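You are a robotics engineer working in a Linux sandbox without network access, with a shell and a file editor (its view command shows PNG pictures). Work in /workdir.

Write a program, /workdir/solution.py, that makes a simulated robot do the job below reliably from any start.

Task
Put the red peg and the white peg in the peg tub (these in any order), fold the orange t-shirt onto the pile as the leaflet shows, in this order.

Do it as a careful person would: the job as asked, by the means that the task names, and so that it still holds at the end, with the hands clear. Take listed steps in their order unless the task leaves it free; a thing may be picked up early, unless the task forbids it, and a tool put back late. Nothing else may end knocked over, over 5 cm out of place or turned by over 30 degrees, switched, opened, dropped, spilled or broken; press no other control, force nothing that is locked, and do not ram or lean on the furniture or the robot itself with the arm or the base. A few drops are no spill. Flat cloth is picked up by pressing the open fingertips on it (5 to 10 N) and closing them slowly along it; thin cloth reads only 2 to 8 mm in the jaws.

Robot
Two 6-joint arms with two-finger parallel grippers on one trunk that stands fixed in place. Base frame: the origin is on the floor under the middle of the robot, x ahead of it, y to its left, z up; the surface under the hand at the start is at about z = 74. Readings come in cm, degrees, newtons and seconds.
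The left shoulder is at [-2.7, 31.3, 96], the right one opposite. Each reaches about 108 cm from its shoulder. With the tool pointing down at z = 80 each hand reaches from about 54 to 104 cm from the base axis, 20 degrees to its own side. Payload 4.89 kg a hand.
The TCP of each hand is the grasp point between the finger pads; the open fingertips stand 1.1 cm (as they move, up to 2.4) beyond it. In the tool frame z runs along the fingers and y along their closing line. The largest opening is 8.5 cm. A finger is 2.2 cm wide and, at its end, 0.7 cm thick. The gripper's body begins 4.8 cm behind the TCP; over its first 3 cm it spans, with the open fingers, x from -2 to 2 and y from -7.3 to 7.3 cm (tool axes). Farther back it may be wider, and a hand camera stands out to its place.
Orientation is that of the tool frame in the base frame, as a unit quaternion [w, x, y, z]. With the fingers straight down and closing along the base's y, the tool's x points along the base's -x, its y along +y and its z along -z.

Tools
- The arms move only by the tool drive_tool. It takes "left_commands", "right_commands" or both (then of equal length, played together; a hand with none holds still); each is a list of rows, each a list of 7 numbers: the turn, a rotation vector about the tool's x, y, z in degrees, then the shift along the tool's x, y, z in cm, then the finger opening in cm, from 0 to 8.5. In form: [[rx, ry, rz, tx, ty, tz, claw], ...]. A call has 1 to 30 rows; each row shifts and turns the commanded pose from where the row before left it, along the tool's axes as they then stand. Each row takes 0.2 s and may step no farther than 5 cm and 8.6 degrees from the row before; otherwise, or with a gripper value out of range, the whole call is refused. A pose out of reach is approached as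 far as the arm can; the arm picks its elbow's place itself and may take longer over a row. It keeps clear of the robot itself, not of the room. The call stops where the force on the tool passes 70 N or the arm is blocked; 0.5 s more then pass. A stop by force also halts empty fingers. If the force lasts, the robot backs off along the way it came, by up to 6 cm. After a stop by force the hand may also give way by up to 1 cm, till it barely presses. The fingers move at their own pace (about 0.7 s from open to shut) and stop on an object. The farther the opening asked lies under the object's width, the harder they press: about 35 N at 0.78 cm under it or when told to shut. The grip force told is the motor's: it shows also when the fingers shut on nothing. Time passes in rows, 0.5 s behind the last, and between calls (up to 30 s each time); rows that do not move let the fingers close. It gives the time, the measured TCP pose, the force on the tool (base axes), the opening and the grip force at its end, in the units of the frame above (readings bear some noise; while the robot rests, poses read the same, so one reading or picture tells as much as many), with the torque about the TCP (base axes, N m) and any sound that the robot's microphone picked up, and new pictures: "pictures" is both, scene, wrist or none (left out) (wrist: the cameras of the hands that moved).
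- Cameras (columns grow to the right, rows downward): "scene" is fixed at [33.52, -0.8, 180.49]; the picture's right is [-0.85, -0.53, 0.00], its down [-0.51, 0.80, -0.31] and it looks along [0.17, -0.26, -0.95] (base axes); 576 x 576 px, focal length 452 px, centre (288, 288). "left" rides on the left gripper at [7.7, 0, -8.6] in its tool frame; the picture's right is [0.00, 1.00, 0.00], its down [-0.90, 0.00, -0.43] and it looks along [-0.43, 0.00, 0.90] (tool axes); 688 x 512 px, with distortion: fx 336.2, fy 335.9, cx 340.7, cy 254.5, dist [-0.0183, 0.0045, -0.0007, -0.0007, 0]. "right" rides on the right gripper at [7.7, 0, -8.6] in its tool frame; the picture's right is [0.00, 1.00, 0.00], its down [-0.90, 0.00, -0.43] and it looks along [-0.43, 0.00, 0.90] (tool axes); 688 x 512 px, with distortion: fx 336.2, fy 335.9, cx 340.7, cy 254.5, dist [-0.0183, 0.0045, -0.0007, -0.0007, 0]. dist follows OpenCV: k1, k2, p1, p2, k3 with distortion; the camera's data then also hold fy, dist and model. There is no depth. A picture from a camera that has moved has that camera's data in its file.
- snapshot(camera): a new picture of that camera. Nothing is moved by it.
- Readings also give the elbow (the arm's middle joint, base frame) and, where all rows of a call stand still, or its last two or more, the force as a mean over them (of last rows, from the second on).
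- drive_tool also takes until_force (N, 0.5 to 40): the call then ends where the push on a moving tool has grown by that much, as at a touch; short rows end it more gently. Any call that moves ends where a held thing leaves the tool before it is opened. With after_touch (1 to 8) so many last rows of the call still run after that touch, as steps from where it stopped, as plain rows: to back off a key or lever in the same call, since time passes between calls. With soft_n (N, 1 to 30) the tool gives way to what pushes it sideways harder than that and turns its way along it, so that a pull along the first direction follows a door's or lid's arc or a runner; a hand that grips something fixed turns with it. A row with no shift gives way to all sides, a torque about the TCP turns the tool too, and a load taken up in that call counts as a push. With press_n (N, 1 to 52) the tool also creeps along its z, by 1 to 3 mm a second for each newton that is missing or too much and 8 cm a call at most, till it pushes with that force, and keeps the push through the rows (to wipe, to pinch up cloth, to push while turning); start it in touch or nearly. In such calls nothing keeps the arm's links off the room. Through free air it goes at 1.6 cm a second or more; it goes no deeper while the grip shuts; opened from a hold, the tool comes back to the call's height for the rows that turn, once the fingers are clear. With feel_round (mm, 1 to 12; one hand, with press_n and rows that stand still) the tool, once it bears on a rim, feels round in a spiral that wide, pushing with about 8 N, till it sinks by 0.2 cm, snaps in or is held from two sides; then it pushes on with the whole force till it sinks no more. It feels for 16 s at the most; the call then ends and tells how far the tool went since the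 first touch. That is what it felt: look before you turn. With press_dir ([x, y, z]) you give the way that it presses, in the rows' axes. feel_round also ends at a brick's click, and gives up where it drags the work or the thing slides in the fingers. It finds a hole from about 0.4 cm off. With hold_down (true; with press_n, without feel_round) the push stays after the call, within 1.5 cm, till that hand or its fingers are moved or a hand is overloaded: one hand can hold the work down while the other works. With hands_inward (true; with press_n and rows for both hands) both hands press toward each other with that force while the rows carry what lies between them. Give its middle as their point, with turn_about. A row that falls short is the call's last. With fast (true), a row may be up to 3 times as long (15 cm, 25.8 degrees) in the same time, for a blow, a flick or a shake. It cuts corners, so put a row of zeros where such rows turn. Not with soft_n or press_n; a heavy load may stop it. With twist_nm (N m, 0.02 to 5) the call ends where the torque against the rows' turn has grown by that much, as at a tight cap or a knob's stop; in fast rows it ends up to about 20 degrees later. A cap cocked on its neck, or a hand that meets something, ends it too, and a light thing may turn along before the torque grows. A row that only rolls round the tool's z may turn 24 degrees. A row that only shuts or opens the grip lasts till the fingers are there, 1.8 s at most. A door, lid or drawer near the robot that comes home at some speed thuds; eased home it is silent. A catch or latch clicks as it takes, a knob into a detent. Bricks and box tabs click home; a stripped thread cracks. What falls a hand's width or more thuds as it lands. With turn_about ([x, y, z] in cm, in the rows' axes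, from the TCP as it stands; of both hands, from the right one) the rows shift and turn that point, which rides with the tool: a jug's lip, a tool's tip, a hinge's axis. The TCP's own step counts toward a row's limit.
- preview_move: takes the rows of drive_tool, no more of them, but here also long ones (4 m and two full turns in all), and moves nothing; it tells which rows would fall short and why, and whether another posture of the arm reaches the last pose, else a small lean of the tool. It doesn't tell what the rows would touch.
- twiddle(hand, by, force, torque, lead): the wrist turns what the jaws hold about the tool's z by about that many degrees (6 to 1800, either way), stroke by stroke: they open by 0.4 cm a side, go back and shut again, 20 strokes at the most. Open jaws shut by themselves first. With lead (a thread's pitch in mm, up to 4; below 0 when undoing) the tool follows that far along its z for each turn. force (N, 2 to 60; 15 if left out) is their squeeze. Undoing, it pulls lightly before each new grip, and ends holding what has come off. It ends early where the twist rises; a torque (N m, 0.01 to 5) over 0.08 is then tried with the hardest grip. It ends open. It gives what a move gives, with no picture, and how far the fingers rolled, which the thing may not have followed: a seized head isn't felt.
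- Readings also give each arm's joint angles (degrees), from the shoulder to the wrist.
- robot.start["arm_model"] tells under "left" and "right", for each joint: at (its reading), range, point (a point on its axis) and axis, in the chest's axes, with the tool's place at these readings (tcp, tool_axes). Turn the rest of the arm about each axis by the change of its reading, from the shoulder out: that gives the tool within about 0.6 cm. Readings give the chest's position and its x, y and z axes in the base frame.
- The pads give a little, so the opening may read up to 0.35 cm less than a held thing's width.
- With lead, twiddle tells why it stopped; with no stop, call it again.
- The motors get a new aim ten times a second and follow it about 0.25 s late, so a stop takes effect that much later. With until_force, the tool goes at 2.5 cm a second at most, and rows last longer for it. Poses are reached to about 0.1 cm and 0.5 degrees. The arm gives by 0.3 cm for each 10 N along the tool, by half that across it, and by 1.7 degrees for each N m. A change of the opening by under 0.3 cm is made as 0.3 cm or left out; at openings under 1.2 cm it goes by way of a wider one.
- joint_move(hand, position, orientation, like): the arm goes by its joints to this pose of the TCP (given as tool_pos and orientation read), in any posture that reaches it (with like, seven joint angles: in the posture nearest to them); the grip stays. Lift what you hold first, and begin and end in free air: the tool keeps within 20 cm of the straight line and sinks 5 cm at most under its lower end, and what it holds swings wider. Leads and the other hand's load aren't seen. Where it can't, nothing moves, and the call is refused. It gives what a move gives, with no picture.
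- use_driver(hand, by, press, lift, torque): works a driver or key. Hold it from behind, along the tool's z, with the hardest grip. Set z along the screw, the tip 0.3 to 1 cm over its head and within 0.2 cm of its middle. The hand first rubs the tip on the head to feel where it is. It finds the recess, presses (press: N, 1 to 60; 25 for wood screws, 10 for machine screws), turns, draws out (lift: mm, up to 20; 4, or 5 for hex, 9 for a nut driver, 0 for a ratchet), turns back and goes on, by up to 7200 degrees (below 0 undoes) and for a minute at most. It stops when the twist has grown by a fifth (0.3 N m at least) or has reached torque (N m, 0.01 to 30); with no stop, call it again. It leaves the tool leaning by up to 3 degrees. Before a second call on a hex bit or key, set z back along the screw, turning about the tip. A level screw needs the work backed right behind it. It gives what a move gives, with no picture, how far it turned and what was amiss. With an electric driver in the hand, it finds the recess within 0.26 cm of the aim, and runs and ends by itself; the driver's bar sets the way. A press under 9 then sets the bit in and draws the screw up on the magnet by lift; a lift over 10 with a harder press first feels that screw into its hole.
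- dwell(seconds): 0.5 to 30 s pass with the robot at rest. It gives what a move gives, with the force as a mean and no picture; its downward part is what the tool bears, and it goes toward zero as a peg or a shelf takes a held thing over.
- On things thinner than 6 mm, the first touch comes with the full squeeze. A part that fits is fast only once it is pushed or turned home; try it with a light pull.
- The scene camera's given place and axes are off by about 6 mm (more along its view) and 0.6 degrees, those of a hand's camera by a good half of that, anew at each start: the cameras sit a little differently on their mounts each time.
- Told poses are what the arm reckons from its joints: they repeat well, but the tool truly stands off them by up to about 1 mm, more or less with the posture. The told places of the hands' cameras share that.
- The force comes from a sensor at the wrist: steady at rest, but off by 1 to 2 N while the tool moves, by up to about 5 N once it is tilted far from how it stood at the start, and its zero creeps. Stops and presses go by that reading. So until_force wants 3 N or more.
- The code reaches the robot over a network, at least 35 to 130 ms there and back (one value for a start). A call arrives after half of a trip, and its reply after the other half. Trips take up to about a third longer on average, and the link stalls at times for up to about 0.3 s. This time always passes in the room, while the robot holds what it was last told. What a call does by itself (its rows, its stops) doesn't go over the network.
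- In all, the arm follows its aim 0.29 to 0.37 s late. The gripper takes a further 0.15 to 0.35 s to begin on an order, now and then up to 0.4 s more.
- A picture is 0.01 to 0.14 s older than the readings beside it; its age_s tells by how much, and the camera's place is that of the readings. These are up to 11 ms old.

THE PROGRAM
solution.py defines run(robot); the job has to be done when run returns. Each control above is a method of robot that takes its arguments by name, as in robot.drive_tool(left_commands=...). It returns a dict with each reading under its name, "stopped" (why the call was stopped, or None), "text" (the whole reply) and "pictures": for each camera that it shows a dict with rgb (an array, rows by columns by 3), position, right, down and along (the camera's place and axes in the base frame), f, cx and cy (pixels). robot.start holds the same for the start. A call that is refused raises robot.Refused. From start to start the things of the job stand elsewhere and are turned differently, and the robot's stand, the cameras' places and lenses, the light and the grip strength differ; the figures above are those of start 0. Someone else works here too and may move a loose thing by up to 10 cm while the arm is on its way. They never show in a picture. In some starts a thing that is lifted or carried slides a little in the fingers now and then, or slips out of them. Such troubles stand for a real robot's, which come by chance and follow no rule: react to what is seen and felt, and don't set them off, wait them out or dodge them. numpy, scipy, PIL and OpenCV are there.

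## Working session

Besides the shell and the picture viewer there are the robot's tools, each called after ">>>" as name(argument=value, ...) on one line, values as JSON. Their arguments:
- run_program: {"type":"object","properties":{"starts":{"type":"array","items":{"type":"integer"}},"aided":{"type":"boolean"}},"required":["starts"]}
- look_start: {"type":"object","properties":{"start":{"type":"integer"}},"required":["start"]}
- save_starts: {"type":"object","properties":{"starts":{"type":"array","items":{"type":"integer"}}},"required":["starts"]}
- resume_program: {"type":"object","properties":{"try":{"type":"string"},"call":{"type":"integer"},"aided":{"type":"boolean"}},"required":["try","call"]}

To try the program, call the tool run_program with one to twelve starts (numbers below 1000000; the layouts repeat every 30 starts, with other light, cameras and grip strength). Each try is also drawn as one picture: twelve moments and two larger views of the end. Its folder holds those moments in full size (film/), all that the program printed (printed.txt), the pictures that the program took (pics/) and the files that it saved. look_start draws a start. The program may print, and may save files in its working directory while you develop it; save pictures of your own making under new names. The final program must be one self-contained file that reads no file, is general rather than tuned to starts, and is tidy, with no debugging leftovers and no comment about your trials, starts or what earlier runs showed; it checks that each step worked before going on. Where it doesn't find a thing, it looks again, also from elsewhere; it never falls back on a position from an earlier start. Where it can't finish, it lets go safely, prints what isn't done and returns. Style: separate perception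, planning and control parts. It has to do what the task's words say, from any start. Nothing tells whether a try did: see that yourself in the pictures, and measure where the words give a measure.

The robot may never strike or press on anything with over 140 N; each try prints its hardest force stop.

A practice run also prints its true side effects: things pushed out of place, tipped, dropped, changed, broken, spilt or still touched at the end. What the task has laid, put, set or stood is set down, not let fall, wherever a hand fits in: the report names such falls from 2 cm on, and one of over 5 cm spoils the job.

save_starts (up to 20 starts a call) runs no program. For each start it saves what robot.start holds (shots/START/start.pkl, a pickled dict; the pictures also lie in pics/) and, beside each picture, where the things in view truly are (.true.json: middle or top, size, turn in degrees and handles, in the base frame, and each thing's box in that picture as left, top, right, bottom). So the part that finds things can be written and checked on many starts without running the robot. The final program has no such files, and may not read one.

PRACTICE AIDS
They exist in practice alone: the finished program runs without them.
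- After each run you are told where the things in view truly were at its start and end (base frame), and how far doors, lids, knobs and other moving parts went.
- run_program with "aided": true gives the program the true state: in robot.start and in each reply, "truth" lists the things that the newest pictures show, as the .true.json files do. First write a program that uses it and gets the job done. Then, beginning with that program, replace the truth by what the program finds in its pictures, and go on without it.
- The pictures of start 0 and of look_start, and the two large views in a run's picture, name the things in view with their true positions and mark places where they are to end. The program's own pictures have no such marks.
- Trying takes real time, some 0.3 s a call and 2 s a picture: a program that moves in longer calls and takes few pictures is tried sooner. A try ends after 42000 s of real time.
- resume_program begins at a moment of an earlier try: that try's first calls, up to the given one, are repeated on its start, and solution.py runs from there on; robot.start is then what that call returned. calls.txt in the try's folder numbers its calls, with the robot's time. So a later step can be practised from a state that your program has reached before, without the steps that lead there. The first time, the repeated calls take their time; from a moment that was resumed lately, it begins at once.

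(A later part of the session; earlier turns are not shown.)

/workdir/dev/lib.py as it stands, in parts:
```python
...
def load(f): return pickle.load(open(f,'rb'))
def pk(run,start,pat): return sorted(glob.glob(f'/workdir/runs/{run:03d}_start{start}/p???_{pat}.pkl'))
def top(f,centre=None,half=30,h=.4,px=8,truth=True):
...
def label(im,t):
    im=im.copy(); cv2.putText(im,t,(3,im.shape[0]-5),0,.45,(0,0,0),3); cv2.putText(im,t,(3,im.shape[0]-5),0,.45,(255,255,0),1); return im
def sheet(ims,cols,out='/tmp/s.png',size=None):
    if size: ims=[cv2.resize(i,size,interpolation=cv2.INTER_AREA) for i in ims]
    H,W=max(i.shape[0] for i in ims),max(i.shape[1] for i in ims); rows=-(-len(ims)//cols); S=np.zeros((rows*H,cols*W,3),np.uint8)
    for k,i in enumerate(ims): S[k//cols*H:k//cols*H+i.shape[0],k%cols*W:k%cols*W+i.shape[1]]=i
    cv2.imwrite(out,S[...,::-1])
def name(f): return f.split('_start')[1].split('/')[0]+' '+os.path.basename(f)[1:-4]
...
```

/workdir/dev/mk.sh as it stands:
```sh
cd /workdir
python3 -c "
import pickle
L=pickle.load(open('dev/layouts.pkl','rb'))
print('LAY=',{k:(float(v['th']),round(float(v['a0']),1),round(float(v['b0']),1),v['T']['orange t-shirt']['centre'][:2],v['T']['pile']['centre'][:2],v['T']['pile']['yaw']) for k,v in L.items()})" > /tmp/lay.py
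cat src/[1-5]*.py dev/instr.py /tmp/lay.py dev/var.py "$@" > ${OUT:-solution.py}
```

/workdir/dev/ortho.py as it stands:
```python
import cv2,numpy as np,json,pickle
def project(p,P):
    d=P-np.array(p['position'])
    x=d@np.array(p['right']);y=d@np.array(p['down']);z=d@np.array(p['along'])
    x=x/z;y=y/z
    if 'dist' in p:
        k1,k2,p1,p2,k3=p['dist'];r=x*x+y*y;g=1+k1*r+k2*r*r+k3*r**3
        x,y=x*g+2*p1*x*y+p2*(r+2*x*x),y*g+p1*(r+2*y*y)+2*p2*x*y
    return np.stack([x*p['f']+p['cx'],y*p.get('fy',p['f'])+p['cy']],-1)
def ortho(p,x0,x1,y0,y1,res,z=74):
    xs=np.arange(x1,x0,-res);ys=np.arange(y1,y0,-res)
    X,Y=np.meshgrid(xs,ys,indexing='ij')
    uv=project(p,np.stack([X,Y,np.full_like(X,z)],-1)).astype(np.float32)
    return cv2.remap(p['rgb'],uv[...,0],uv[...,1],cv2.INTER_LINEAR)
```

View /tmp/s.png

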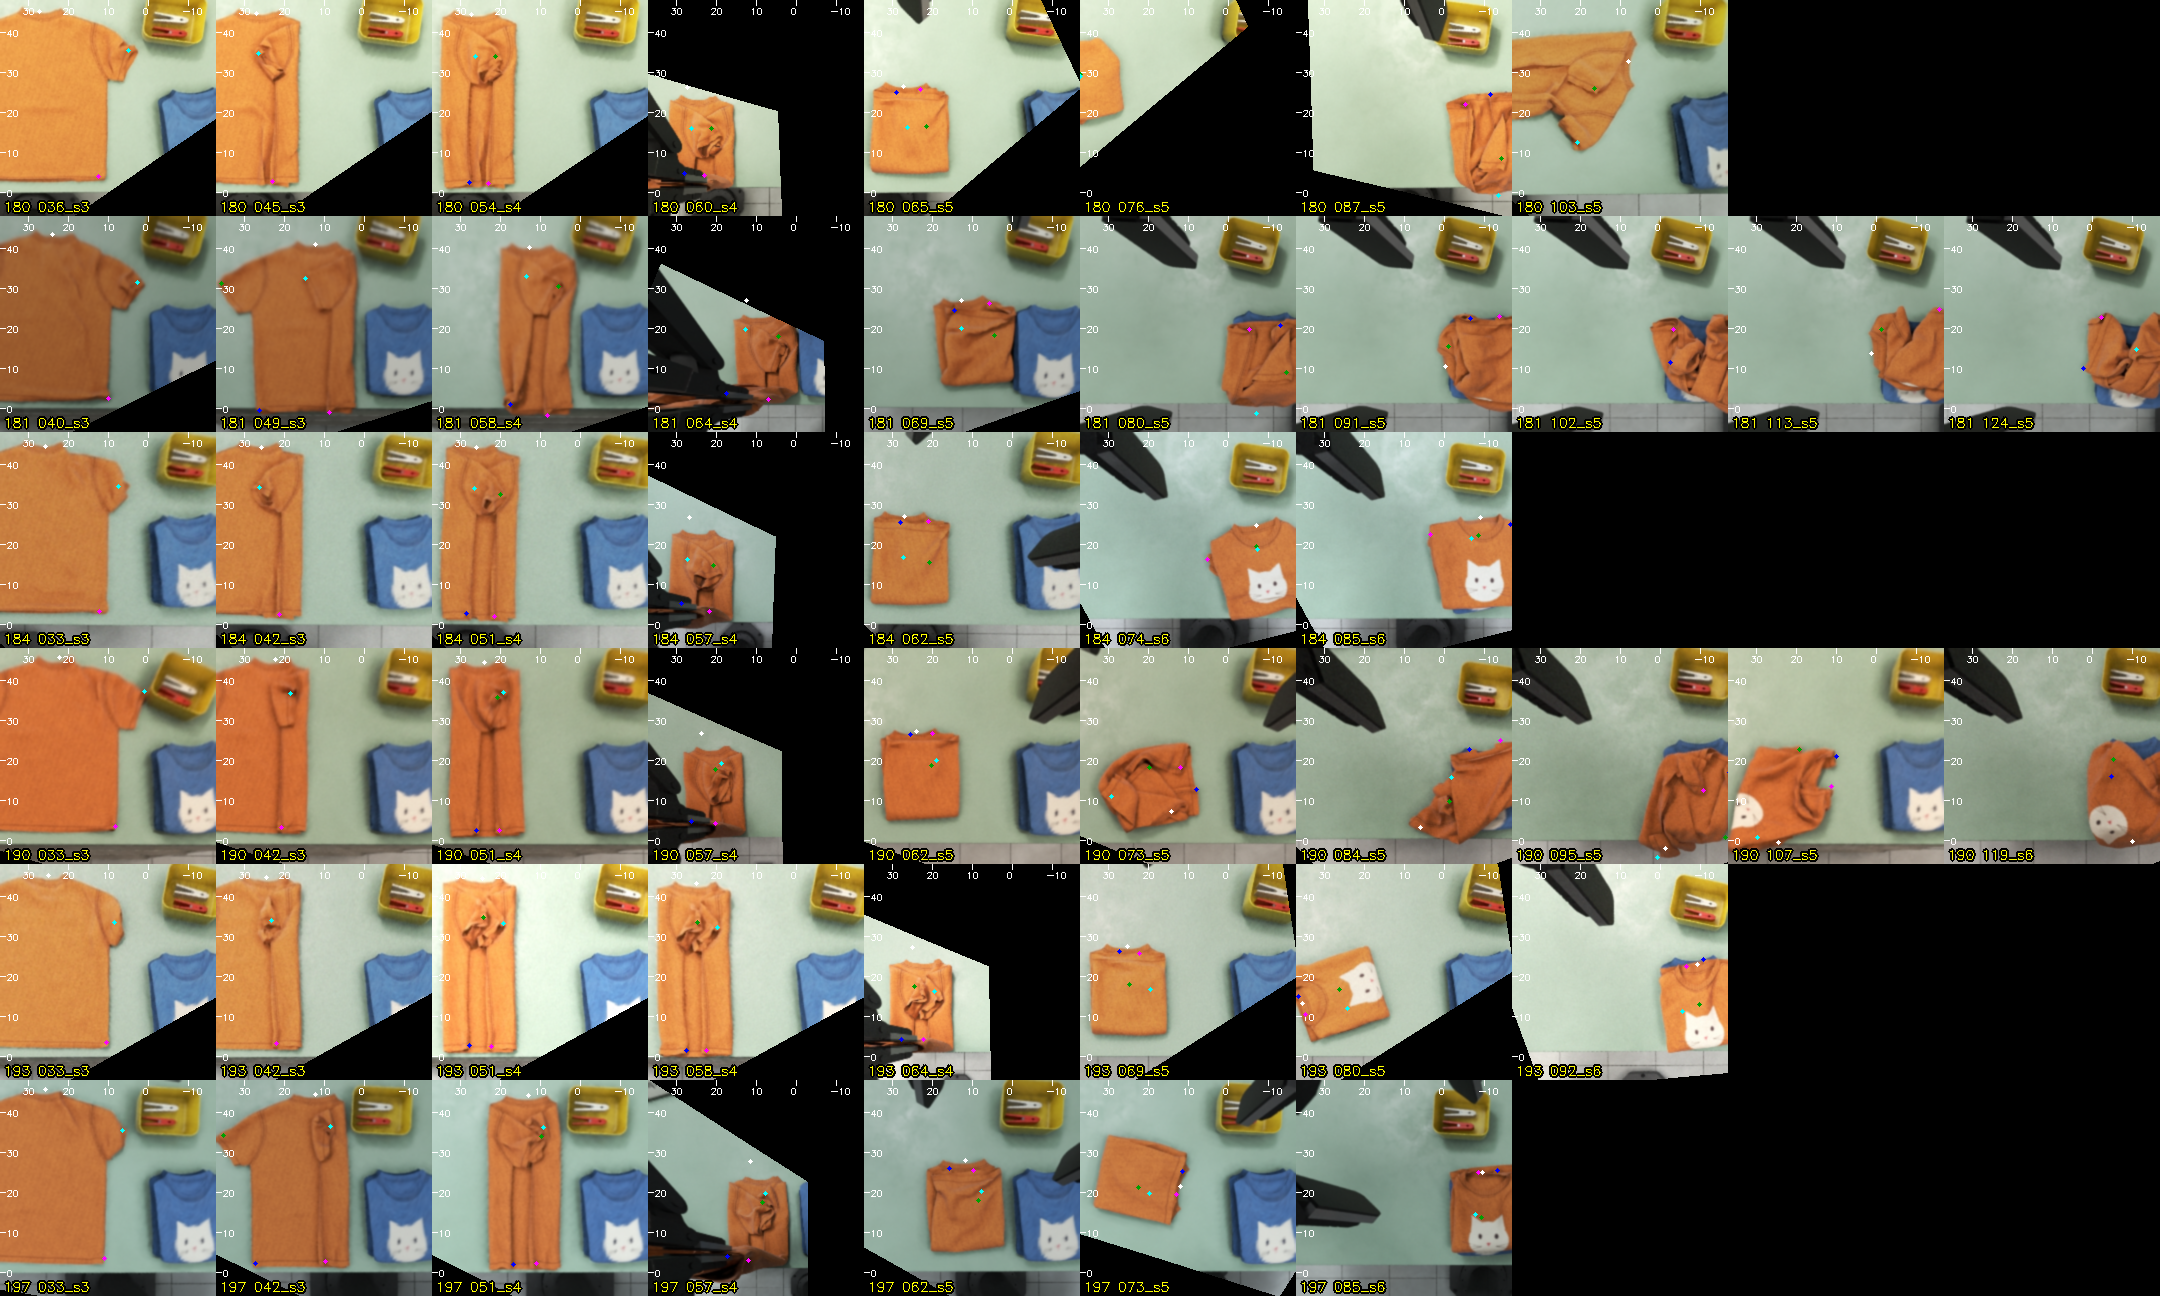

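```bash
cd /workdir; cat dev/mock2.py; cat dev/mockall.sh; nproc
```

```text
"kinematic mock with drawn pictures"
import sys,pickle,json,numpy as np,os,cv2,time
sys.path.insert(0,'/workdir/dev')
from scipy.spatial.transform import Rotation as Rot
from ortho import project
import arm
LL=pickle.load(open('/workdir/dev/layouts.pkl','rb'))
HALF=[(0,15.75),(24.7,15.75),(24.3,19.7),(32.3,23.3),(38.2,13),(42,4.3),(40.7,0)]
STRIP=[(0,9.4),(39.5,9.4),(42,4.3),(40.7,0)]
def sym(h,g=None): return np.array(h+[(a,-b) for a,b in (g or h)[::-1]],float)
class Mock:
    class Refused(Exception): pass
    def __init__(s,i,M):
        s.start=pickle.load(open(f'/workdir/shots/{i}/start.pkl','rb')); s.l=l=LL[i%30]; T=l['T']; s.M=M; s.i=i; s.st=dict(s.start); Frame=M['Frame']
        s.F=Frame(l['u']*l['a0']+l['v']*l['b0'],l['th']); fr=lambda o,d=0:Frame(np.array(o['centre'][:2]),o['yaw']+d)
        s.pile=fr(T['pile'],90); s.tub=fr(T['peg tub']) if 'peg tub' in T else Frame(s.F.outer([42,-4]),l['th']-95)
        s.pegs={c:[fr(T[c+' peg']) if c+' peg' in T else Frame(s.pile.outer([d,0]),s.pile.angle+80),5.5] for c,d in (('red',-3),('white',4))}
        A,B=[np.array(c[:2]) for c in T['orange t-shirt']['own_corners'][2:]]; d=(A-B)/20.5; n=np.array([-d[1],d[0]])
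        s.shirt=np.array([A+2*d+n,A+2*d-n,(A+B)/2-9*n,B-2*d-n,B-2*d+n,(A+B)/2+9*n]); s.z=.8; s.sides=[HALF,HALF]
    def preview_move(s,**k): return dict(text='every row is in reach')
    def planned(s,p,job): s.job=job
    def done(s,p,H):
        M=s.M; tag=M['SHORT'].get(M['TAG'][0],M['TAG'][0]); R=p.move.result.frame; R=M['Frame'](R.outer([-{'s1':10*('spread' in p.legs),'s2':20,'s3':21,'s3t':21,'s4':11.2,'s5':11.2,'s6':11.2}.get(tag,0),0]),R.angle); out=lambda q:H.frame.outer(R.outer(q)); s.z=.5
        if tag=='peg':
            h,=p.move.holds; c=min(s.pegs,key=lambda c:np.linalg.norm(s.pegs[c][0].origin-H.frame.outer(p.move.holds[h].point)))
            s.pegs[c]=[M['Frame'](out([0,0]),s.tub.angle),1.7]; s.z=.8
        elif tag=='s1':
            if 'spread' in p.legs: s.shirt=out(sym([(1.5,15.5),(0,14.5),(1,0)][::-1]+[(11,16),(16,22),(18,20),(17,0)]))
            else: s.shirt=s.shirt-s.shirt.mean(0)+out([0,0])
        elif tag=='s2': s.shirt=out(sym(HALF))
        elif tag=='s3':
            P=[R.local(k.point) for k in p.move.holds.values()]; side=int(s.sides[1] is not HALF and not getattr(s,'part',0)==-1)
            k=0 if side else 1
            if len(P)==1 and not getattr(s,'part',0):
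                s.sides[k]=[(0,9.4),(10,9.4),(22,15),(24.3,17.7),(32.3,21.3),(38.2,13),(42,4.3),(40.7,0)] if P[0][0]<8 else [(0,5),(1.5,15.2),(6,15),(24,9.6),(39.5,9.4),(42,4.3),(40.7,0)]; s.part=-1 if k else 1
            else: s.sides[k]=STRIP if len(P)==2 else [(0,9.4),(16,11.4),(30,9.4),(39.5,9.4),(42,4.3),(40.7,0)]; s.part=0
            s.shirt=out(sym(*s.sides))
        elif tag=='s3t': s.sides=[x if x is HALF else STRIP for x in s.sides]; s.shirt=out(sym(*s.sides))
        elif tag=='s4': s.shirt=out(sym([(0,9.6),(20,9.6),(22.5,4.3),(21.2,0)])); s.z=1.3
        elif tag in('s5','s6'):
            d=np.array(eval(os.environ.get('OFF','0,0')))*(tag=='s5'); s.shirt=out(d+sym([(0,9.6),(20,9.6),(22.5,4.3),(21.2,0)])); s.z=p.move.result.height
            if s.z>4 or M['V'].get('early',True): s.cat=out(d+sym([(0,3),(9,4)]))
    def drive_tool(s,**k):
        s.st=dict(s.st); n=0; M=s.M; tr={}
        for h in ('left','right'):
            q=s.st[h+'_orientation']; p=np.array(s.st[h+'_tool_pos']);R=Rot.from_quat([*q[1:],q[0]]).as_matrix(); m=3 if k.get('fast') else 1
            rows=k.get(h+'_commands') or [[0]*6+[s.st[h+'_width']]]*len(k.get('left_commands') or k['right_commands']); n=len(rows); assert 1<=n<=30; tr[h]=[]
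            for r in rows:
                assert np.linalg.norm(r[:3])<=8.6*m and np.linalg.norm(r[3:6])<=5*m and 0<=r[6]<=8.5,r
                p=p+R@r[3:6];R=R@Rot.from_rotvec(r[:3],degrees=True).as_matrix(); tr[h].append((p,R))
            q=Rot.from_matrix(R).as_quat(); s.st[h+'_tool_pos']=p.round(2).tolist(); s.st[h+'_orientation']=[q[3],*q[:3]]; s.st[h+'_width']=1.8 if r[6]==.8 else max(.4,r[6])
        for a,b in zip(tr['left'],tr['right']):
            A,B=arm.chain('left',*a),arm.chain('right',*b); g=arm.gap(A,B) if np.linalg.norm(a[0]-b[0])<45 else (99,)
            if g[0]<.8 or max(A['D'],B['D'])>81.2 or min(A['D'],B['D'])<19 or max(abs(A['roll']),abs(B['roll']))>172: print('  layout',s.i,M['TAG'][0],'t',round(s.st['time'],1),'gap',np.round(g,1),[(round(c['D'],1),round(c['roll'])) for c in (A,B)]); break
        s.st['time']+=n*.2+.6; s.st['stopped']=None; s.st['text']=''
        return s.st
    def snapshot(s,camera):
        p=dict(s.start['pictures'][camera]); M=s.M
        if camera!='scene':
            q=s.st[camera+'_orientation']; R=Rot.from_quat([*q[1:],q[0]]).as_matrix()
            p.update(position=np.array(s.st[camera+'_tool_pos'])+R@[7.7,0,-8.6],right=R[:,1],down=R@[-.9026,0,-.4306],along=R@[-.4306,0,.9026])
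        im=np.full_like(p['rgb'],(170,170,170)); q={k:v for k,v in p.items() if k!='dist'}
        def draw(poly,z,col):
            P=np.column_stack([poly,[74+z]*len(poly)]); P=np.concatenate([np.linspace(a,b,30) for a,b in zip(P,np.roll(P,-1,0))])
            P=P[(P-p['position'])@np.array(p['along'])>3]
            if len(P): cv2.fillPoly(im,[np.int32(project(q,P)*8)],col,cv2.LINE_AA,3)
        box=lambda a,b:np.array([[a,b],[a,-b],[-a,-b],[-a,b]])
        draw(s.F.outer(box(42,65)+[42,20]),0,(160,190,160)); draw(s.pile.outer(box(10.65,8.9)),4.2,(50,90,170)); draw(s.tub.outer(box(7,5.5)),5,(220,190,40))
        draw(s.shirt,s.z,(220,120,50))
        if hasattr(s,'cat'): draw(s.cat,s.z,(230,225,220))
        for c,(f,z) in s.pegs.items(): draw(f.outer(M['PEG_OUTLINE']),z,(200,40,40) if c=='red' else (240,240,235))
        p['rgb']=im
        if os.environ.get('PICS'): cv2.imwrite(f"m{M['NPIC'][0]+1:03d}.png",im[...,::-1])
        return dict(s.st,pictures={camera:p})
for i in sys.argv[1:]:
    os.makedirs(f'/tmp/mock/{i}',exist_ok=True); os.chdir(f'/tmp/mock/{i}'); t=time.time()
    M={'__name__':'__main__'}; exec(compile(open('/tmp/mocksol.py').read(),'/tmp/mocksol.py','exec'),M); M['V'].update(eval(os.environ.get('V','{}')))
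    m=Mock(int(i),M); M['MOCK'].append(m); M['run'](m); log=open('log.txt').read().splitlines()
    plans=' '.join(w[1]+':'+(w[4]+('/'+w[6] if float(w[6]) else '') if w[3]=='cost' else 'NONE')+(f'({w[-1]})' if float(w[-1][:-1])>8 else '') for w in (l.split() for l in log if l.startswith('   plan')))
    print(i,'t',round(m.st['time']),'cpu',round(time.time()-t),plans,*['\n     '+l for l in log if not l.startswith((' ','AIM','MEAS','PILE','PEG','LAYOUT','END'))],*(['\n'+l for l in log[-8:]] if any('Traceback' in l for l in log) else []),flush=True)
cd /workdir; OUT=/tmp/mocksol.py bash dev/mk.sh
printf '%s\n' "$@" | OMP_NUM_THREADS=1 xargs -P2 -n1 python3 -W ignore dev/mock2.py 2>&1 | cut -c1-260
2
```

```bash
cd /workdir; for s in 193 197 190 180; do echo == $s; grep -n -A14 "plan s5" runs/014_start$s/log.txt | grep -v "picture\|truth" | cut -c1-260 | head -40; done
```

```text
== 193
262:   plan s5 2.5 cost 28.8 pen 0 {'l': [20.7, 16.6, 270.0], 'r': [7.3, 16.7, 270.0]} to [14.2, -9.5, 4.5] 2.3s
263:   plan s5 2.5 cost 24.6 pen 0 {'l': [7.3, 35.4, 90.0], 'r': [20.7, 35.3, 90.0]} to [14.2, -9.5, 4.5] 1.0s
264:   plan s5 2.5 cost 34.4 pen 0 {'l': [24.9, 18.7, 285.0], 'r': [11.9, 15.3, 285.0]} to [14.2, -9.5, 4.5] 2.5s
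265:   plan s5 2.5 cost 31.8 pen 0 {'l': [7.1, 33.3, 105.0], 'r': [20.1, 36.7, 105.0]} to [14.2, -9.5, 4.5] 1.7s
266:   plan s5 2.5 cost 44.2 pen 31.8 {'l': [25.8, 31.9, 1.0], 'r': [25.9, 18.5, 1.0]} to [16.0, 26.0, 105.0] 3.5s
267-  t=297.6 real=4930 n=21   l:[26.2, 32.1, 7.5, -88.9, -12.0, -4.2] w=5.43 F=[-0.2, -0.5, 0.0] r:[25.8, 18.4, 7.3, 90.8, -12.1, 3.9] w=5.2 F=[1.0, -0.7, 0.3]
268-  t=298.8 real=4948 n=2   l:[25.8, 31.8, 1.3, -88.9, -12.0, -4.2] w=5.43 F=[0.1, -0.2, -0.8] r:[25.9, 18.5, 1.3, 90.9, -12.2, 4.0] w=5.2 F=[1.1, -0.1, 0.3]
273-  t=302.7 real=5137 n=11 {'press_n': 7}  l:[23.0, 31.7, 0.5, -89.2, -11.7, -4.6] w=0.72 F=[-2.0, 0.7, 9.0] r:[23.2, 18.5, 0.6, 90.9, -12.5, 3.9] w=0.75 F=[0.2, -0.9, 9.7]
--
302:   plan s5 2.5 cost 31.1 pen 0 {'l': [6.6, 32.9, 107.1], 'r': [19.3, 37.1, 107.1]} to [14.2, -9.5, 4.5] 1.7s
303-  t=333.0 real=5857 n=26   l:[6.7, 33.1, 7.0, 17.2, 30.5, -3.0] w=5.24 F=[-0.6, -0.7, 0.5] r:[19.2, 37.2, 7.4, 17.5, 3.4, -11.3] w=5.72 F=[0.6, 0.4, -0.3]
304-  t=334.2 real=5873 n=2   l:[6.6, 32.9, 1.3, 17.2, 30.4, -3.0] w=5.24 F=[-0.1, -0.5, 0.1] r:[19.3, 37.1, 1.3, 16.9, 3.3, -11.6] w=5.72 F=[1.2, 0.2, 0.3]
309-  t=338.2 real=6043 n=11 {'press_n': 7}  l:[7.6, 30.3, 0.4, 17.3, 30.8, -3.3] w=0.68 F=[-0.3, 0.8, 7.0] r:[20.2, 34.4, 0.6, 17.1, 3.6, -11.4] w=0.64 F=[0.1, 1.5, 9.9]
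== 197
236:   plan s5 2.5 cost 23.3 pen 0 {'l': [32.8, 21.1, 75.0], 'r': [19.9, 24.6, 75.0]} to [14.8, -10.2, 2.7] 1.0s
237:   plan s5 2.5 cost 21.4 pen 0 {'l': [32.1, 26.6, 105.0], 'r': [19.1, 23.2, 105.0]} to [14.8, -10.2, 2.7] 1.1s
238:   plan s5 2.5 cost 20.7 pen 0 {'l': [36.7, 27.1, 90.0], 'r': [23.3, 27.2, 90.0]} to [14.8, -10.2, 2.7] 1.0s
239:   plan s5 2.5 cost 10.5 pen 0 {'l': [15.2, 12.9, -105.0], 'r': [28.1, 9.4, -105.0]} to [14.8, -10.2, 2.7] 2.8s
240:   plan s5 2.5 cost 30.5 pen 10.5 {'l': [25.6, 19.0, 2.9], 'r': [26.2, 5.6, 2.9]} to [24.0, 20.0, -105.0] 3.8s
241-  t=303.2 real=4334 n=26   l:[25.7, 18.9, 7.3, 93.1, -11.5, -8.8] w=5.33 F=[-0.2, -0.3, 0.7] r:[26.3, 5.5, 7.1, 93.1, -12.8, 19.2] w=5.24 F=[-0.1, -0.6, 0.2]
242-  t=304.2 real=4361 n=2   l:[25.6, 18.9, 1.3, 92.5, -11.5, -8.7] w=5.33 F=[-0.5, -0.2, 0.2] r:[26.2, 5.6, 1.3, 92.6, -13.1, 19.5] w=5.24 F=[-0.2, -1.0, 0.0]
247-  t=307.7 real=4570 n=11 {'press_n': 7}  l:[25.5, 18.8, 0.3, 92.5, -11.7, -8.5] w=0.47 F=[-1.3, -0.9, 9.6] r:[26.0, 5.9, 0.5, 92.5, -12.9, 19.7] w=0.71 F=[-2.5, 0.0, 11.1]
--
278:   plan s5 2.5 cost 11.7 pen 0 {'l': [14.8, 14.3, -102.7], 'r': [27.9, 11.5, -102.7]} to [14.8, -10.2, 2.7] 2.7s
279-  t=342.6 real=5271 n=28   l:[14.6, 14.2, 7.5, -12.5, 6.3, 10.8] w=5.52 F=[0.6, -0.8, 0.0] r:[27.9, 11.6, 7.4, -192.6, -5.2, 13.4] w=5.24 F=[-0.1, -0.9, 0.2]
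280-  t=343.7 real=5288 n=2   l:[14.8, 14.4, 1.2, -12.9, 6.8, 10.9] w=5.52 F=[-0.1, -0.6, 0.7] r:[27.9, 11.5, 1.3, 167.3, -5.0, 13.4] w=5.24 F=[0.5, -1.0, -0.7]
285-  t=349.6 real=5560 n=11 {'press_n': 7}  l:[15.0, 14.5, 0.5, -12.8, 6.9, 11.1] w=0.78 F=[-0.1, 1.8, 12.8] r:[27.9, 11.8, 0.4, 167.3, -5.2, 14.1] w=0.78 F=[0.1, 0.0, 9.4]
== 190
235:   plan s5 2.5 cost 44.6 pen 0 {'l': [7.3, 23.4, 90.0], 'r': [20.7, 23.2, 90.0]} to [13.1, -10.7, 3.1] 7.6s
236:   plan s5 2.5 cost 22.9 pen 0 {'l': [20.7, 10.6, 270.0], 'r': [7.3, 10.8, 270.0]} to [13.1, -10.7, 3.1] 0.9s
237:   plan s5 2.5 cost 75.7 pen 20 {'l': [7.1, 23.3, 105.0], 'r': [20.1, 26.6, 105.0]} to [13.1, -10.7, 3.1] 9.9s
238:   plan s5 2.5 cost 67.5 pen 20 {'l': [12.0, 26.8, 75.0], 'r': [24.8, 23.1, 75.0]} to [13.1, -10.7, 3.1] 7.3s
239:   plan s5 2.5 cost 79.4 pen 42.9 {'l': [25.5, 30.0, 2.1], 'r': [25.8, 16.6, 2.1]} to [14.0, 20.0, 270.0] 4.4s
240-  t=299.1 real=4144 n=25   l:[25.7, 30.0, 7.2, -87.4, -5.5, -0.4] w=5.63 F=[0.8, -0.3, 0.2] r:[26.2, 16.6, 7.0, 91.7, -7.0, 39.7] w=5.2 F=[0.5, 0.5, -0.3]
241-  t=300.6 real=4165 n=3   l:[25.4, 30.0, 0.9, -88.4, -6.3, -0.1] w=5.63 F=[0.7, -0.5, 0.6] r:[25.7, 16.6, 0.8, 92.1, -7.8, 39.9] w=5.2 F=[0.2, 0.6, 0.1]
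246-  t=310.4 real=4875 n=11 {'press_n': 7}  l:[25.4, 29.9, 0.6, -88.1, -6.1, -0.3] w=0.68 F=[1.0, -0.8, 6.6] r:[25.7, 17.3, 0.5, 92.2, -7.6, 40.2] w=0.76 F=[-2.8, 0.8, 9.9]
--
276:   plan s5 2.5 cost 39.3 pen 0 {'l': [8.8, 8.9, 283.6], 'r': [21.9, 11.5, 283.6]} to [13.1, -10.7, 3.1] 3.6s
277-  t=345.6 real=5611 n=29   l:[8.5, 8.9, 7.3, 13.2, 24.2, 18.2] w=5.24 F=[-0.5, 0.2, 1.4] r:[21.5, 11.6, 7.2, 14.0, -2.9, 11.4] w=6.35 F=[0.2, 0.0, 0.0]
278-  t=346.8 real=5632 n=2   l:[8.8, 8.9, 1.3, 13.2, 24.6, 18.4] w=5.24 F=[-0.3, -0.1, 1.1] r:[22.0, 11.5, 1.3, 13.4, -2.7, 11.5] w=6.35 F=[-0.5, -0.5, 0.5]
283-  t=351.0 real=5812 n=11 {'press_n': 7}  l:[9.2, 9.2, 0.3, 13.2, 24.8, 18.3] w=0.49 F=[-1.1, 1.0, 7.9] r:[21.9, 11.7, 0.2, 13.4, -2.8, 11.9] w=0.76 F=[-0.8, 0.8, 6.9]
--
313:   plan s5 2.5 cost 94.5 pen 20 {'l': [14.6, -18.2, -42.9], 'r': [22.9, -7.6, -42.9]} to [13.1, -10.7, 3.1] 8.2s
314-  t=391.2 real=6512 n=30   l:[12.1, -17.4, 19.6, 20.1, 26.0, -12.2] w=7.49 F=[-2.0, 0.4, -0.1] r:[25.6, -8.1, 20.0, 42.1, 2.1, 10.9] w=5.2 F=[-0.2, -0.6, -0.1]
315-  t=394.0 real=6521 n=6   l:[14.9, -17.9, 10.9, 17.4, 47.8, 20.7] w=7.49 F=[-1.6, 0.4, 1.4] r:[22.7, -7.5, 11.1, 47.2, -4.6, 4.2] w=5.2 F=[0.8, 0.5, 0.3]
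316-  t=395.2 real=6549 n=2   l:[14.6, -18.2, 5.3, 17.3, 44.4, 19.4] w=7.49 F=[-1.2, 0.1, 1.5] r:[22.9, -7.7, 5.1, 47.2, -4.6, 4.2] w=5.2 F=[-0.1, -0.1, 0.1]
321-  t=405.7 real=7213 n=11 {'press_n': 7}  l:[15.6, -17.7, 4.4, 17.1, 44.5, 19.2] w=0.36 F=[-2.0, 1.8, 9.0] r:[22.8, -7.5, 4.5, 47.0, -4.6, 4.4] w=0.56 F=[-2.8, 1.6, 7.8]
--
351:   plan s5 2.5 cost 46.4 pen 0 {'l': [7.3, 24.5, 90.0], 'r': [20.7, 25.6, 90.0]} to [13.1, -10.7, 3.1] 7.3s
352:   plan s5 2.5 cost 21.1 pen 0 {'l': [20.7, 13.5, 270.0], 'r': [7.3, 12.4, 270.0]} to [13.1, -10.7, 3.1] 0.8s
353:   plan s5 2.5 cost 78.3 pen 20 {'l': [11.7, 27.9, 75.0], 'r': [25.0, 25.6, 75.0]} to [13.1, -10.7, 3.1] 7.0s
354:   plan s5 2.5 cost 95.3 pen 20 {'l': [9.3, 24.5, 105.0], 'r': [22.0, 29.0, 105.0]} to [13.1, -10.7, 3.1] 7.7s
355:   plan s5 2.5 cost 80.5 pen 41.1 {'l': [19.4, -5.0, -20.2], 'r': [15.8, -18.0, -20.2]} to [14.0, 22.0, 270.0] 6.2s
356-  t=463.8 real=7966 n=24   l:[19.2, -5.1, 10.9, -100.3, -11.1, -26.6] w=5.24 F=[-0.5, 0.3, -0.8] r:[15.8, -17.9, 11.2, 70.0, -6.0, 2.1] w=7.52 F=[0.0, 0.0, -0.1]
357-  t=464.8 real=7988 n=2   l:[19.4, -5.0, 5.2, -100.5, -10.6, -26.4] w=5.24 F=[-0.9, 0.0, -0.7] r:[15.8, -18.0, 5.3, 69.4, -5.4, 2.3] w=7.52 F=[-0.2, 0.1, 0.2]
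362-  t=469.3 real=8142 n=11 {'press_n': 7}  l:[19.0, -5.7, 4.3, -100.0, -10.8, -26.4] w=0.43 F=[-4.2, 0.9, 10.8] r:[15.6, -17.9, 4.5, 69.7, -5.5, 2.1] w=0.68 F=[-3.2, 1.9, 10.6]
--
396:   plan s5 2.5 cost 12.1 pen 0 {'l': [21.1, 23.3, 320.0], 'r': [13.2, 12.4, 320.0]} to [13.1, -10.7, 3.1] 1.4s
397-  t=504.3 real=8614 n=24   l:[21.1, 23.1, 7.2, -130.5, -11.8, 4.7] w=5.2 F=[1.2, -0.7, 0.9] r:[13.4, 12.2, 6.9, 49.8, -4.1, 13.5] w=7.13 F=[-0.5, -0.1, 0.2]
398-  t=505.4 real=8628 n=2   l:[21.2, 23.3, 1.3, -130.0, -11.8, 4.5] w=5.2 F=[1.1, -0.2, 1.0] r:[13.2, 12.3, 1.5, 49.8, -4.2, 13.6] w=7.13 F=[-0.4, -0.5, 0.6]
403-  t=509.1 real=8845 n=11 {'press_n': 7}  l:[21.1, 23.4, 0.4, -130.0, -11.5, 5.0] w=0.52 F=[1.7, 0.2, 8.1] r:[13.2, 12.6, 0.2, 50.1, -3.9, 13.8] w=0.36 F=[0.0, 1.0, 7.0]
== 180
248:   plan s5 2.5 cost 22.9 pen 0 {'l': [34.1, 48.3, 105.5], 'r': [21.1, 45.1, 105.5]} to [14.2, -11.8, 5.2] 2.2s
249:   plan s5 2.5 cost 33.3 pen 0 {'l': [25.9, 27.7, -74.5], 'r': [38.9, 30.9, -74.5]} to [14.2, -11.8, 5.2] 3.6s
250:   plan s5 2.5 cost 36.0 pen 0 {'l': [38.7, 46.9, 75.5], 'r': [25.8, 50.6, 75.5]} to [14.2, -11.8, 5.2] 3.8s
251:   plan s5 2.5 cost 24.3 pen 0 {'l': [21.3, 33.1, -104.5], 'r': [34.2, 29.4, -104.5]} to [14.2, -11.8, 5.2] 2.3s
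252:   plan s5 2.5 cost 41.8 pen 22.9 {'l': [25.4, 32.1, -1.3], 'r': [24.7, 18.7, -1.3]} to [30.0, 38.0, 105.5] 7.0s
253-  t=311.7 real=4577 n=26   l:[25.4, 31.9, 7.6, -91.1, -12.1, -12.1] w=6.01 F=[-0.1, -1.4, -1.9] r:[24.7, 18.7, 7.3, -91.4, -11.5, 16.1] w=5.21 F=[-1.0, -0.1, -0.3]
254-  t=313.2 real=4595 n=2   l:[25.3, 32.1, 1.3, -91.2, -12.3, -11.5] w=6.01 F=[-1.1, -0.7, -0.5] r:[24.7, 18.7, 1.3, -91.4, -11.6, 16.1] w=5.21 F=[-1.1, 0.1, -0.4]
259-  t=317.3 real=4777 n=11 {'press_n': 7}  l:[22.3, 32.1, 0.5, -91.1, -12.8, -11.8] w=0.69 F=[-2.0, -0.5, 9.2] r:[22.1, 18.8, 0.4, -90.9, -11.4, 16.4] w=0.36 F=[0.9, 0.4, 6.3]
--
289:   plan s5 2.5 cost 23.8 pen 0 {'l': [33.0, 47.4, 99.3], 'r': [19.7, 45.3, 99.3]} to [14.2, -11.8, 5.2] 2.4s
290-  t=349.3 real=5517 n=30   l:[33.0, 47.5, 7.0, 189.3, -6.1, -12.7] w=5.25 F=[-1.0, -0.5, -0.8] r:[19.7, 45.2, 7.2, 9.0, 13.6, -10.1] w=5.25 F=[0.5, -0.4, 1.3]
291-  t=350.5 real=5532 n=2   l:[33.0, 47.4, 1.3, -170.6, -6.0, -13.4] w=5.25 F=[-0.6, -0.4, 0.0] r:[19.7, 45.2, 1.3, 9.4, 13.6, -9.9] w=5.25 F=[0.2, -0.6, 1.3]
296-  t=354.3 real=5712 n=11 {'press_n': 7}  l:[33.4, 44.6, 0.2, -170.6, -5.9, -13.3] w=0.59 F=[-1.0, 0.7, 5.6] r:[20.2, 42.6, 0.6, 9.5, 13.9, -9.7] w=0.63 F=[0.4, 1.2, 5.6]
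--
326:   plan s5 2.5 cost 22.3 pen 0 {'l': [33.7, 47.8, 105.5], 'r': [20.7, 44.3, 105.5]} to [14.2, -11.8, 5.2] 2.4s
327:   plan s5 2.5 cost 31.0 pen 0 {'l': [26.3, 24.2, -74.5], 'r': [39.3, 27.7, -74.5]} to [14.2, -11.8, 5.2] 3.3s
328:   plan s5 2.5 cost 34.1 pen 0 {'l': [39.1, 46.4, 75.5], 'r': [26.1, 49.8, 75.5]} to [14.2, -11.8, 5.2] 2.9s
329:   plan s5 2.5 cost 21.5 pen 0 {'l': [20.9, 29.6, -104.5], 'r': [33.9, 26.2, -104.5]} to [14.2, -11.8, 5.2] 2.5s
330:   plan s5 2.5 cost 41.4 pen 22.3 {'l': [21.9, -2.9, 8.5], 'r': [23.8, -16.2, 8.5]} to [30.0, 36.0, 105.5] 3.3s
331-  t=400.4 real=6439 n=29   l:[22.0, -3.0, 11.3, -81.5, -3.4, -16.7] w=5.48 F=[-0.2, -0.2, -1.6] r:[23.8, -16.2, 11.1, -81.6, -7.8, 10.9] w=5.21 F=[-0.3, -0.3, 0.1]
332-  t=401.5 real=6454 n=2   l:[21.9, -2.9, 5.2, -81.6, -3.4, -16.7] w=5.48 F=[-0.7, 0.1, -1.0] r:[23.8, -16.2, 5.2, -81.4, -7.8, 10.9] w=5.21 F=[-0.9, -0.3, -0.3]
337-  t=405.3 real=6744 n=11 {'press_n': 7}  l:[19.2, -3.7, 4.2, -81.4, -3.5, -17.1] w=0.4 F=[1.0, -0.9, 8.4] r:[21.3, -16.5, 4.5, -81.3, -7.4, 11.1] w=0.43 F=[2.6, 1.2, 7.2]
--
370:   plan s5 2.5 cost 57.2 pen 0 {'l': [13.5, 31.6, 120.3], 'r': [22.6, 42.7, 120.3]} to [14.2, -11.8, 5.2] 9.9s
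371-turning the shirt over: a move was refused: 15.232404346020221 is not a number from 0 to 8.5
372-  t=449.4 real=7528 n=18   l:[19.3, 114.3, 37.9, 40.4, -0.1, 0.2] w=8.51 F=[0.2, 0.0, 0.4] r:[34.3, 39.3, 38.2, 38.4, -8.1, -6.3] w=8.51 F=[-0.4, -0.3, 0.2]
375-  t=455.2 real=7548 n=18   l:[21.5, 43.7, 56.9, -41.6, 5.9, -5.6] w=8.51 F=[0.1, 0.0, 0.0] r:[20.7, -36.3, 38.0, -39.5, 0.2, -0.2] w=8.51 F=[0.0, -0.7, 0.5]
378-MEAS s5 up True floor 0.0 at [23.6, 27.7] 120.4 off goal [-6.3, 8.4] 14.9 len 39.8 ends [29.8, 39.8] 
379-     left [5.0, 8.5, 10.6, 12.6, 14.1, 13.5, 9.8, 5.6, 1.4, -3.0] 
380-     right [-6.3, -8.4, -10.5, -12.6, -14.3, -16.1, -17.8, -19.3, -19.2, -10.5]
381:   plan s5 2.5 cost 57.2 pen 0 {'l': [13.5, 31.6, 120.4], 'r': [22.6, 42.7, 120.4]} to [14.2, -11.8, 5.2] 9.9s
382-turning the shirt over: a move was refused: 15.194674946475796 is not a number from 0 to 8.5
383-  t=471.0 real=7613 n=18   l:[19.2, 114.2, 38.1, 40.4, 0.3, 0.1] w=8.51 F=[0.3, 0.7, 0.1] r:[34.2, 39.3, 38.5, 38.5, -7.8, -5.9] w=8.51 F=[0.0, -0.5, 0.2]
386-  t=476.6 real=7633 n=18   l:[21.8, 43.7, 56.7, -41.2, 5.8, -5.3] w=8.51 F=[-0.3, -0.2, 0.7] r:[20.6, -36.5, 38.2, -39.4, -0.1, -0.1] w=8.51 F=[0.4, -0.8, 0.1]
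389-MEAS s5 up True floor 0.0 at [23.6, 27.7] 120.3 off goal [-6.3, 8.4] 14.8 len 39.8 ends [29.8, 39.7] 
390-     left [5.0, 8.5, 10.7, 12.8, 14.1, 13.4, 9.8, 5.6, 1.4, -3.0] 
391-     right [-6.3, -8.5, -10.5, -12.7, -14.3, -16.2, -17.9, -19.3, -19.2, -10.4]
392-Not done: fold the shirt onto the pile (turning the shirt over did not work).
393-  t=482.3 real=7658 n=18   l:[19.4, 114.2, 38.1, 40.1, 0.2, 0.2] w=8.51 F=[0.0, 0.3, -0.1] r:[20.6, -36.8, 38.0, -39.4, -0.1, -0.1] w=8.51 F=[-0.2, 0.4, 0.5]
394-END
```

```bash
cd /workdir; for s in 180 181 182 184 186 190 193 194 197 205 209; do echo == $s $(grep LAYOUT runs/014_start$s/log.txt | cut -c1-120); awk '/MEAS s4/{if(!m){print;m=1}} /plan s4/{f=1} f&&/plan s4|press_n/{print} /plan s5/{exit}' runs/014_start$s/log.txt | cut -c1-250; grep -m1 "truth s4 " runs/014_start$s/log.txt | grep -o "own_corners.: \[\[[^]]*\], \[[^]]*\]"; done
```

```text
== 180 LAYOUT 0 {'two': 1, 'early': False} frame -0.5 arms [[-20.3, 80.6], [-19.6, -3.4]]
MEAS s4 [1.4, 25.7] -0.1 len 43.8 
   plan s4 2.5 cost 10.4 pen 0.0 {'l': [1.8, 32.0, 179.9], 'r': [2.6, 18.6, 179.9]} to [14.7, 25.7, -0.1] 1.0s
  t=260.0 real=3912 n=11 {'press_n': 7}  l:[3.5, 31.6, 0.2, -90.3, 5.2, -20.3] w=0.33 F=[-2.3, -1.4, 6.8] r:[2.7, 18.4, 0.2, 89.8, 9.2, -15.8] w=0.36 F=[2.1, -1.4, 7.0]
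own_corners': [[2.2, 23.0, 1.0], [2.4, 27.7, 1.8]
== 181 LAYOUT 1 {} frame -45.0 arms [[-56.4, -13.9], [3.0, -73.3]]
MEAS s4 [-1.5, 11.6] -0.8 len 42.3 
   plan s4 2.5 cost 6.7 pen 0.0 {'l': [0.3, 17.0, 179.2], 'r': [0.3, 4.2, 179.2]} to [14.4, 11.4, -0.8] 1.1s
  t=289.8 real=4361 n=11 {'press_n': 7}  l:[2.0, 17.0, 0.6, -90.8, 4.8, -3.9] w=0.36 F=[-0.2, 0.9, 6.7] r:[2.1, 4.4, 0.3, 89.2, 5.3, 12.2] w=0.44 F=[-1.3, 2.4, 8.2]
own_corners': [[-1.9, 8.1, 1.8], [0.8, 17.3, 1.9]
== 182 LAYOUT 2 {'byfold': 1, 'scoop': 0} frame -45.0 arms [[-61.5, -27.1], [-2.1, -86.5]]
MEAS s4 [1.2, 9.3] 8.7 len 43.1 
   plan s4 2.5 cost 15.4 pen 0.0 {'l': [1.9, 15.9, 188.7], 'r': [2.3, 3.4, 188.7]} to [14.7, 11.3, 8.7] 0.9s
  t=289.8 real=4809 n=11 {'press_n': 7}  l:[3.6, 16.1, 0.3, -81.5, 6.5, -7.1] w=0.37 F=[-0.7, 2.2, 6.3] r:[4.1, 3.8, 0.4, 98.7, 3.7, 8.8] w=0.53 F=[-1.8, 0.7, 6.6]
own_corners': [[2.2, 6.2, 1.9], [3.4, 11.5, 1.6]
== 184 LAYOUT 4 {'misfit': 0.3, 'byfold': 1} frame 0.5 arms [[-24.5, 65.3], [-25.2, -18.7]]
MEAS s4 [1.1, 25.9] -1.8 len 44.1 
   plan s4 2.5 cost 3.7 pen 0.0 {'l': [2.0, 32.7, 178.2], 'r': [1.6, 18.5, 178.2]} to [14.8, 25.5, -1.8] 1.0s
  t=223.4 real=3612 n=11 {'press_n': 7}  l:[3.7, 32.5, 0.3, -91.9, 5.3, -0.5] w=0.41 F=[-1.9, -0.2, 6.8] r:[3.4, 18.4, 0.4, 88.0, 5.3, 0.1] w=0.32 F=[-2.3, 0.4, 5.1]
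own_corners': [[2.0, 21.5, 1.0], [2.5, 28.4, 1.9]
== 186 LAYOUT 6 {'two': 1, 'byfold': 1, 'scoop': 0} frame -0.5 arms [[-20.3, 62.4], [-19.6, -21.6]]
MEAS s4 [1.1, 24.6] -2.2 len 42.8 
   plan s4 2.5 cost 5.0 pen 0.0 {'l': [2.3, 31.1, 177.8], 'r': [1.7, 17.7, 177.8]} to [14.5, 24.1, -2.2] 0.7s
  t=333.4 real=5699 n=11 {'press_n': 7}  l:[4.1, 31.0, 0.4, -92.0, 5.3, 3.6] w=0.23 F=[-1.0, -0.3, 4.7] r:[3.4, 17.8, 0.2, 87.7, 5.6, 8.0] w=0.23 F=[-1.8, 1.1, 6.2]
own_corners': [[2.6, 20.8, 0.9], [1.5, 29.2, 1.5]
== 190 LAYOUT 10 {'two': 1, 'scoop': 0} frame 0.0 arms [[-55.1, 48.8], [-55.1, -35.2]]
MEAS s4 [1.0, 23.5] 0.5 len 43.8 
   plan s4 2.5 cost 8.0 pen 0.0 {'l': [1.6, 30.6, 180.5], 'r': [2.0, 16.0, 180.5]} to [14.7, 23.6, 0.5] 1.1s
  t=235.8 real=3544 n=11 {'press_n': 7}  l:[3.4, 30.6, 0.3, -89.5, 5.1, 0.1] w=0.36 F=[-2.2, 0.1, 7.7] r:[3.8, 15.9, 0.3, 90.2, 5.1, -0.2] w=0.32 F=[-1.1, 1.1, 5.2]
own_corners': [[2.3, 20.1, 1.6], [2.3, 25.9, 1.9]
== 193 LAYOUT 13 {'two': 1} frame 0.0 arms [[-49.4, 68.6], [-49.4, -15.4]]
MEAS s4 [1.0, 25.3] 0.4 len 43.4 
   plan s4 2.5 cost 5.0 pen 0.0 {'l': [1.8, 32.1, 180.4], 'r': [1.8, 18.1, 180.4]} to [14.7, 25.3, 0.4] 0.7s
  t=235.2 real=3897 n=11 {'press_n': 7}  l:[1.8, 32.1, -0.0, -89.0, 2.2, -3.8] w=2.52 F=[-46.6, 1.5, 8.7] r:[3.5, 18.2, 0.3, 90.8, 5.5, 0.2] w=0.29 F=[-1.9, -0.2, 8.2]
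   plan s4 2.5 cost 4.9 pen 0.0 {'l': [0.8, 31.9, 181.3], 'r': [1.0, 17.9, 181.3]} to [14.7, 25.4, 1.3] 0.8s
  t=257.0 real=4321 n=11 {'press_n': 7}  l:[2.6, 31.9, 0.3, -88.7, 5.6, -3.9] w=0.33 F=[-3.0, -1.3, 7.3] r:[2.8, 17.9, 0.3, 91.2, 5.5, 0.1] w=0.44 F=[-1.6, 0.1, 7.7]
own_corners': [[2.3, 22.1, 1.0], [2.5, 27.6, 1.3]
== 194 LAYOUT 14 {'misfit': 0.3} frame 0.0 arms [[-34.5, 43.4], [-34.5, -40.6]]
MEAS s4 [2.1, 23.8] 0.3 len 43.0 
   plan s4 2.5 cost 6.0 pen 0.0 {'l': [2.9, 30.4, 180.3], 'r': [3.3, 16.8, 180.3]} to [14.6, 23.9, 0.3] 1.0s
  t=248.0 real=4062 n=11 {'press_n': 7}  l:[3.1, 30.3, 0.4, -89.7, 9.4, 4.1] w=0.23 F=[-1.8, 0.5, 7.3] r:[3.5, 16.9, 0.4, 90.2, 9.5, 7.7] w=0.65 F=[1.5, 0.0, 7.4]
own_corners': [[5.1, 19.8, 0.9], [3.3, 25.2, 1.5]
== 197 LAYOUT 17 {'two': 1, 'early': False, 'scoop': 0} frame 0.0 arms [[-19.6, 33.6], [-19.6, -50.4]]
MEAS s4 [0.8, 14.1] -0.1 len 43.0 
   plan s4 2.5 cost 22.3 pen 0.0 {'l': [1.6, 20.8, 179.9], 'r': [1.4, 7.4, 179.9]} to [14.6, 14.0, -0.1] 1.8s
  t=261.6 real=3821 n=11 {'press_n': 7}  l:[3.4, 21.2, 0.4, -80.1, 0.0, 28.4] w=0.25 F=[-0.9, -2.6, 2.6] r:[3.2, 7.8, 0.3, 89.5, 5.2, 31.9] w=0.28 F=[0.4, -1.7, 6.2]
own_corners': [[2.1, 10.9, 2.1], [1.9, 16.7, 2.1]
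== 205 LAYOUT 25 {} frame -45.0 arms [[-66.6, -16.1], [-7.2, -75.5]]
MEAS s4 [-0.9, 10.6] 2.0 len 42.8 
   plan s4 2.5 cost 10.7 pen 0.0 {'l': [0.3, 17.4, 182.0], 'r': [0.6, 2.9, 182.0]} to [14.5, 11.1, 2.0] 0.9s
  t=281.0 real=4557 n=11 {'press_n': 7}  l:[2.1, 17.5, 0.4, -88.3, 5.0, 0.4] w=0.6 F=[0.3, 1.4, 6.1] r:[2.3, 3.2, 0.2, 91.9, 4.6, 8.4] w=0.36 F=[-1.5, 1.4, 7.3]
own_corners': [[0.5, 5.8, 1.1], [-1.7, 15.2, 1.6]
== 209 LAYOUT 29 {'byfold': 1} frame -45.0 arms [[-56.5, -9.0], [2.9, -68.4]]
MEAS s4 [-0.9, 12.4] 0.6 len 42.6 
   plan s4 2.5 cost 6.1 pen 0.0 {'l': [0.3, 19.1, 180.6], 'r': [0.3, 5.5, 180.6]} to [14.5, 12.6, 0.6] 1.1s
  t=309.9 real=5345 n=11 {'press_n': 7}  l:[2.1, 19.1, 0.5, -89.7, 5.4, 0.2] w=0.36 F=[-0.6, 0.7, 6.7] r:[2.1, 5.9, 0.3, 90.6, 5.1, 12.6] w=0.49 F=[-1.0, 1.4, 7.3]
own_corners': [[1.2, 7.6, 2.7], [0.4, 18.3, 3.0]
```

```bash
cd /workdir; cat > /tmp/a.py <<'E'
from lib import *
ims=[]
for s in (180,181,190,193,197,205,194,187):
    f0=pk(14,s,'s5x0_*')[:4]; f1=pk(14,s,'s5x1_*')[:4]
    for a,b in list(zip(f0,f1))[:4 if s in(193,197) else 2]:
        p=load(a); h='left' if 'left' in a else 'right'; sp=p['spots'][h]
        for f in (a,b):
            im=top(f,centre=sp[:2],half=7,h=.1,px=16,truth=False); ims.append(label(im,name(f)[:-3]))
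sheet(ims,8)
E
dev/py /tmp/a.py
```

```text
(no output)
```

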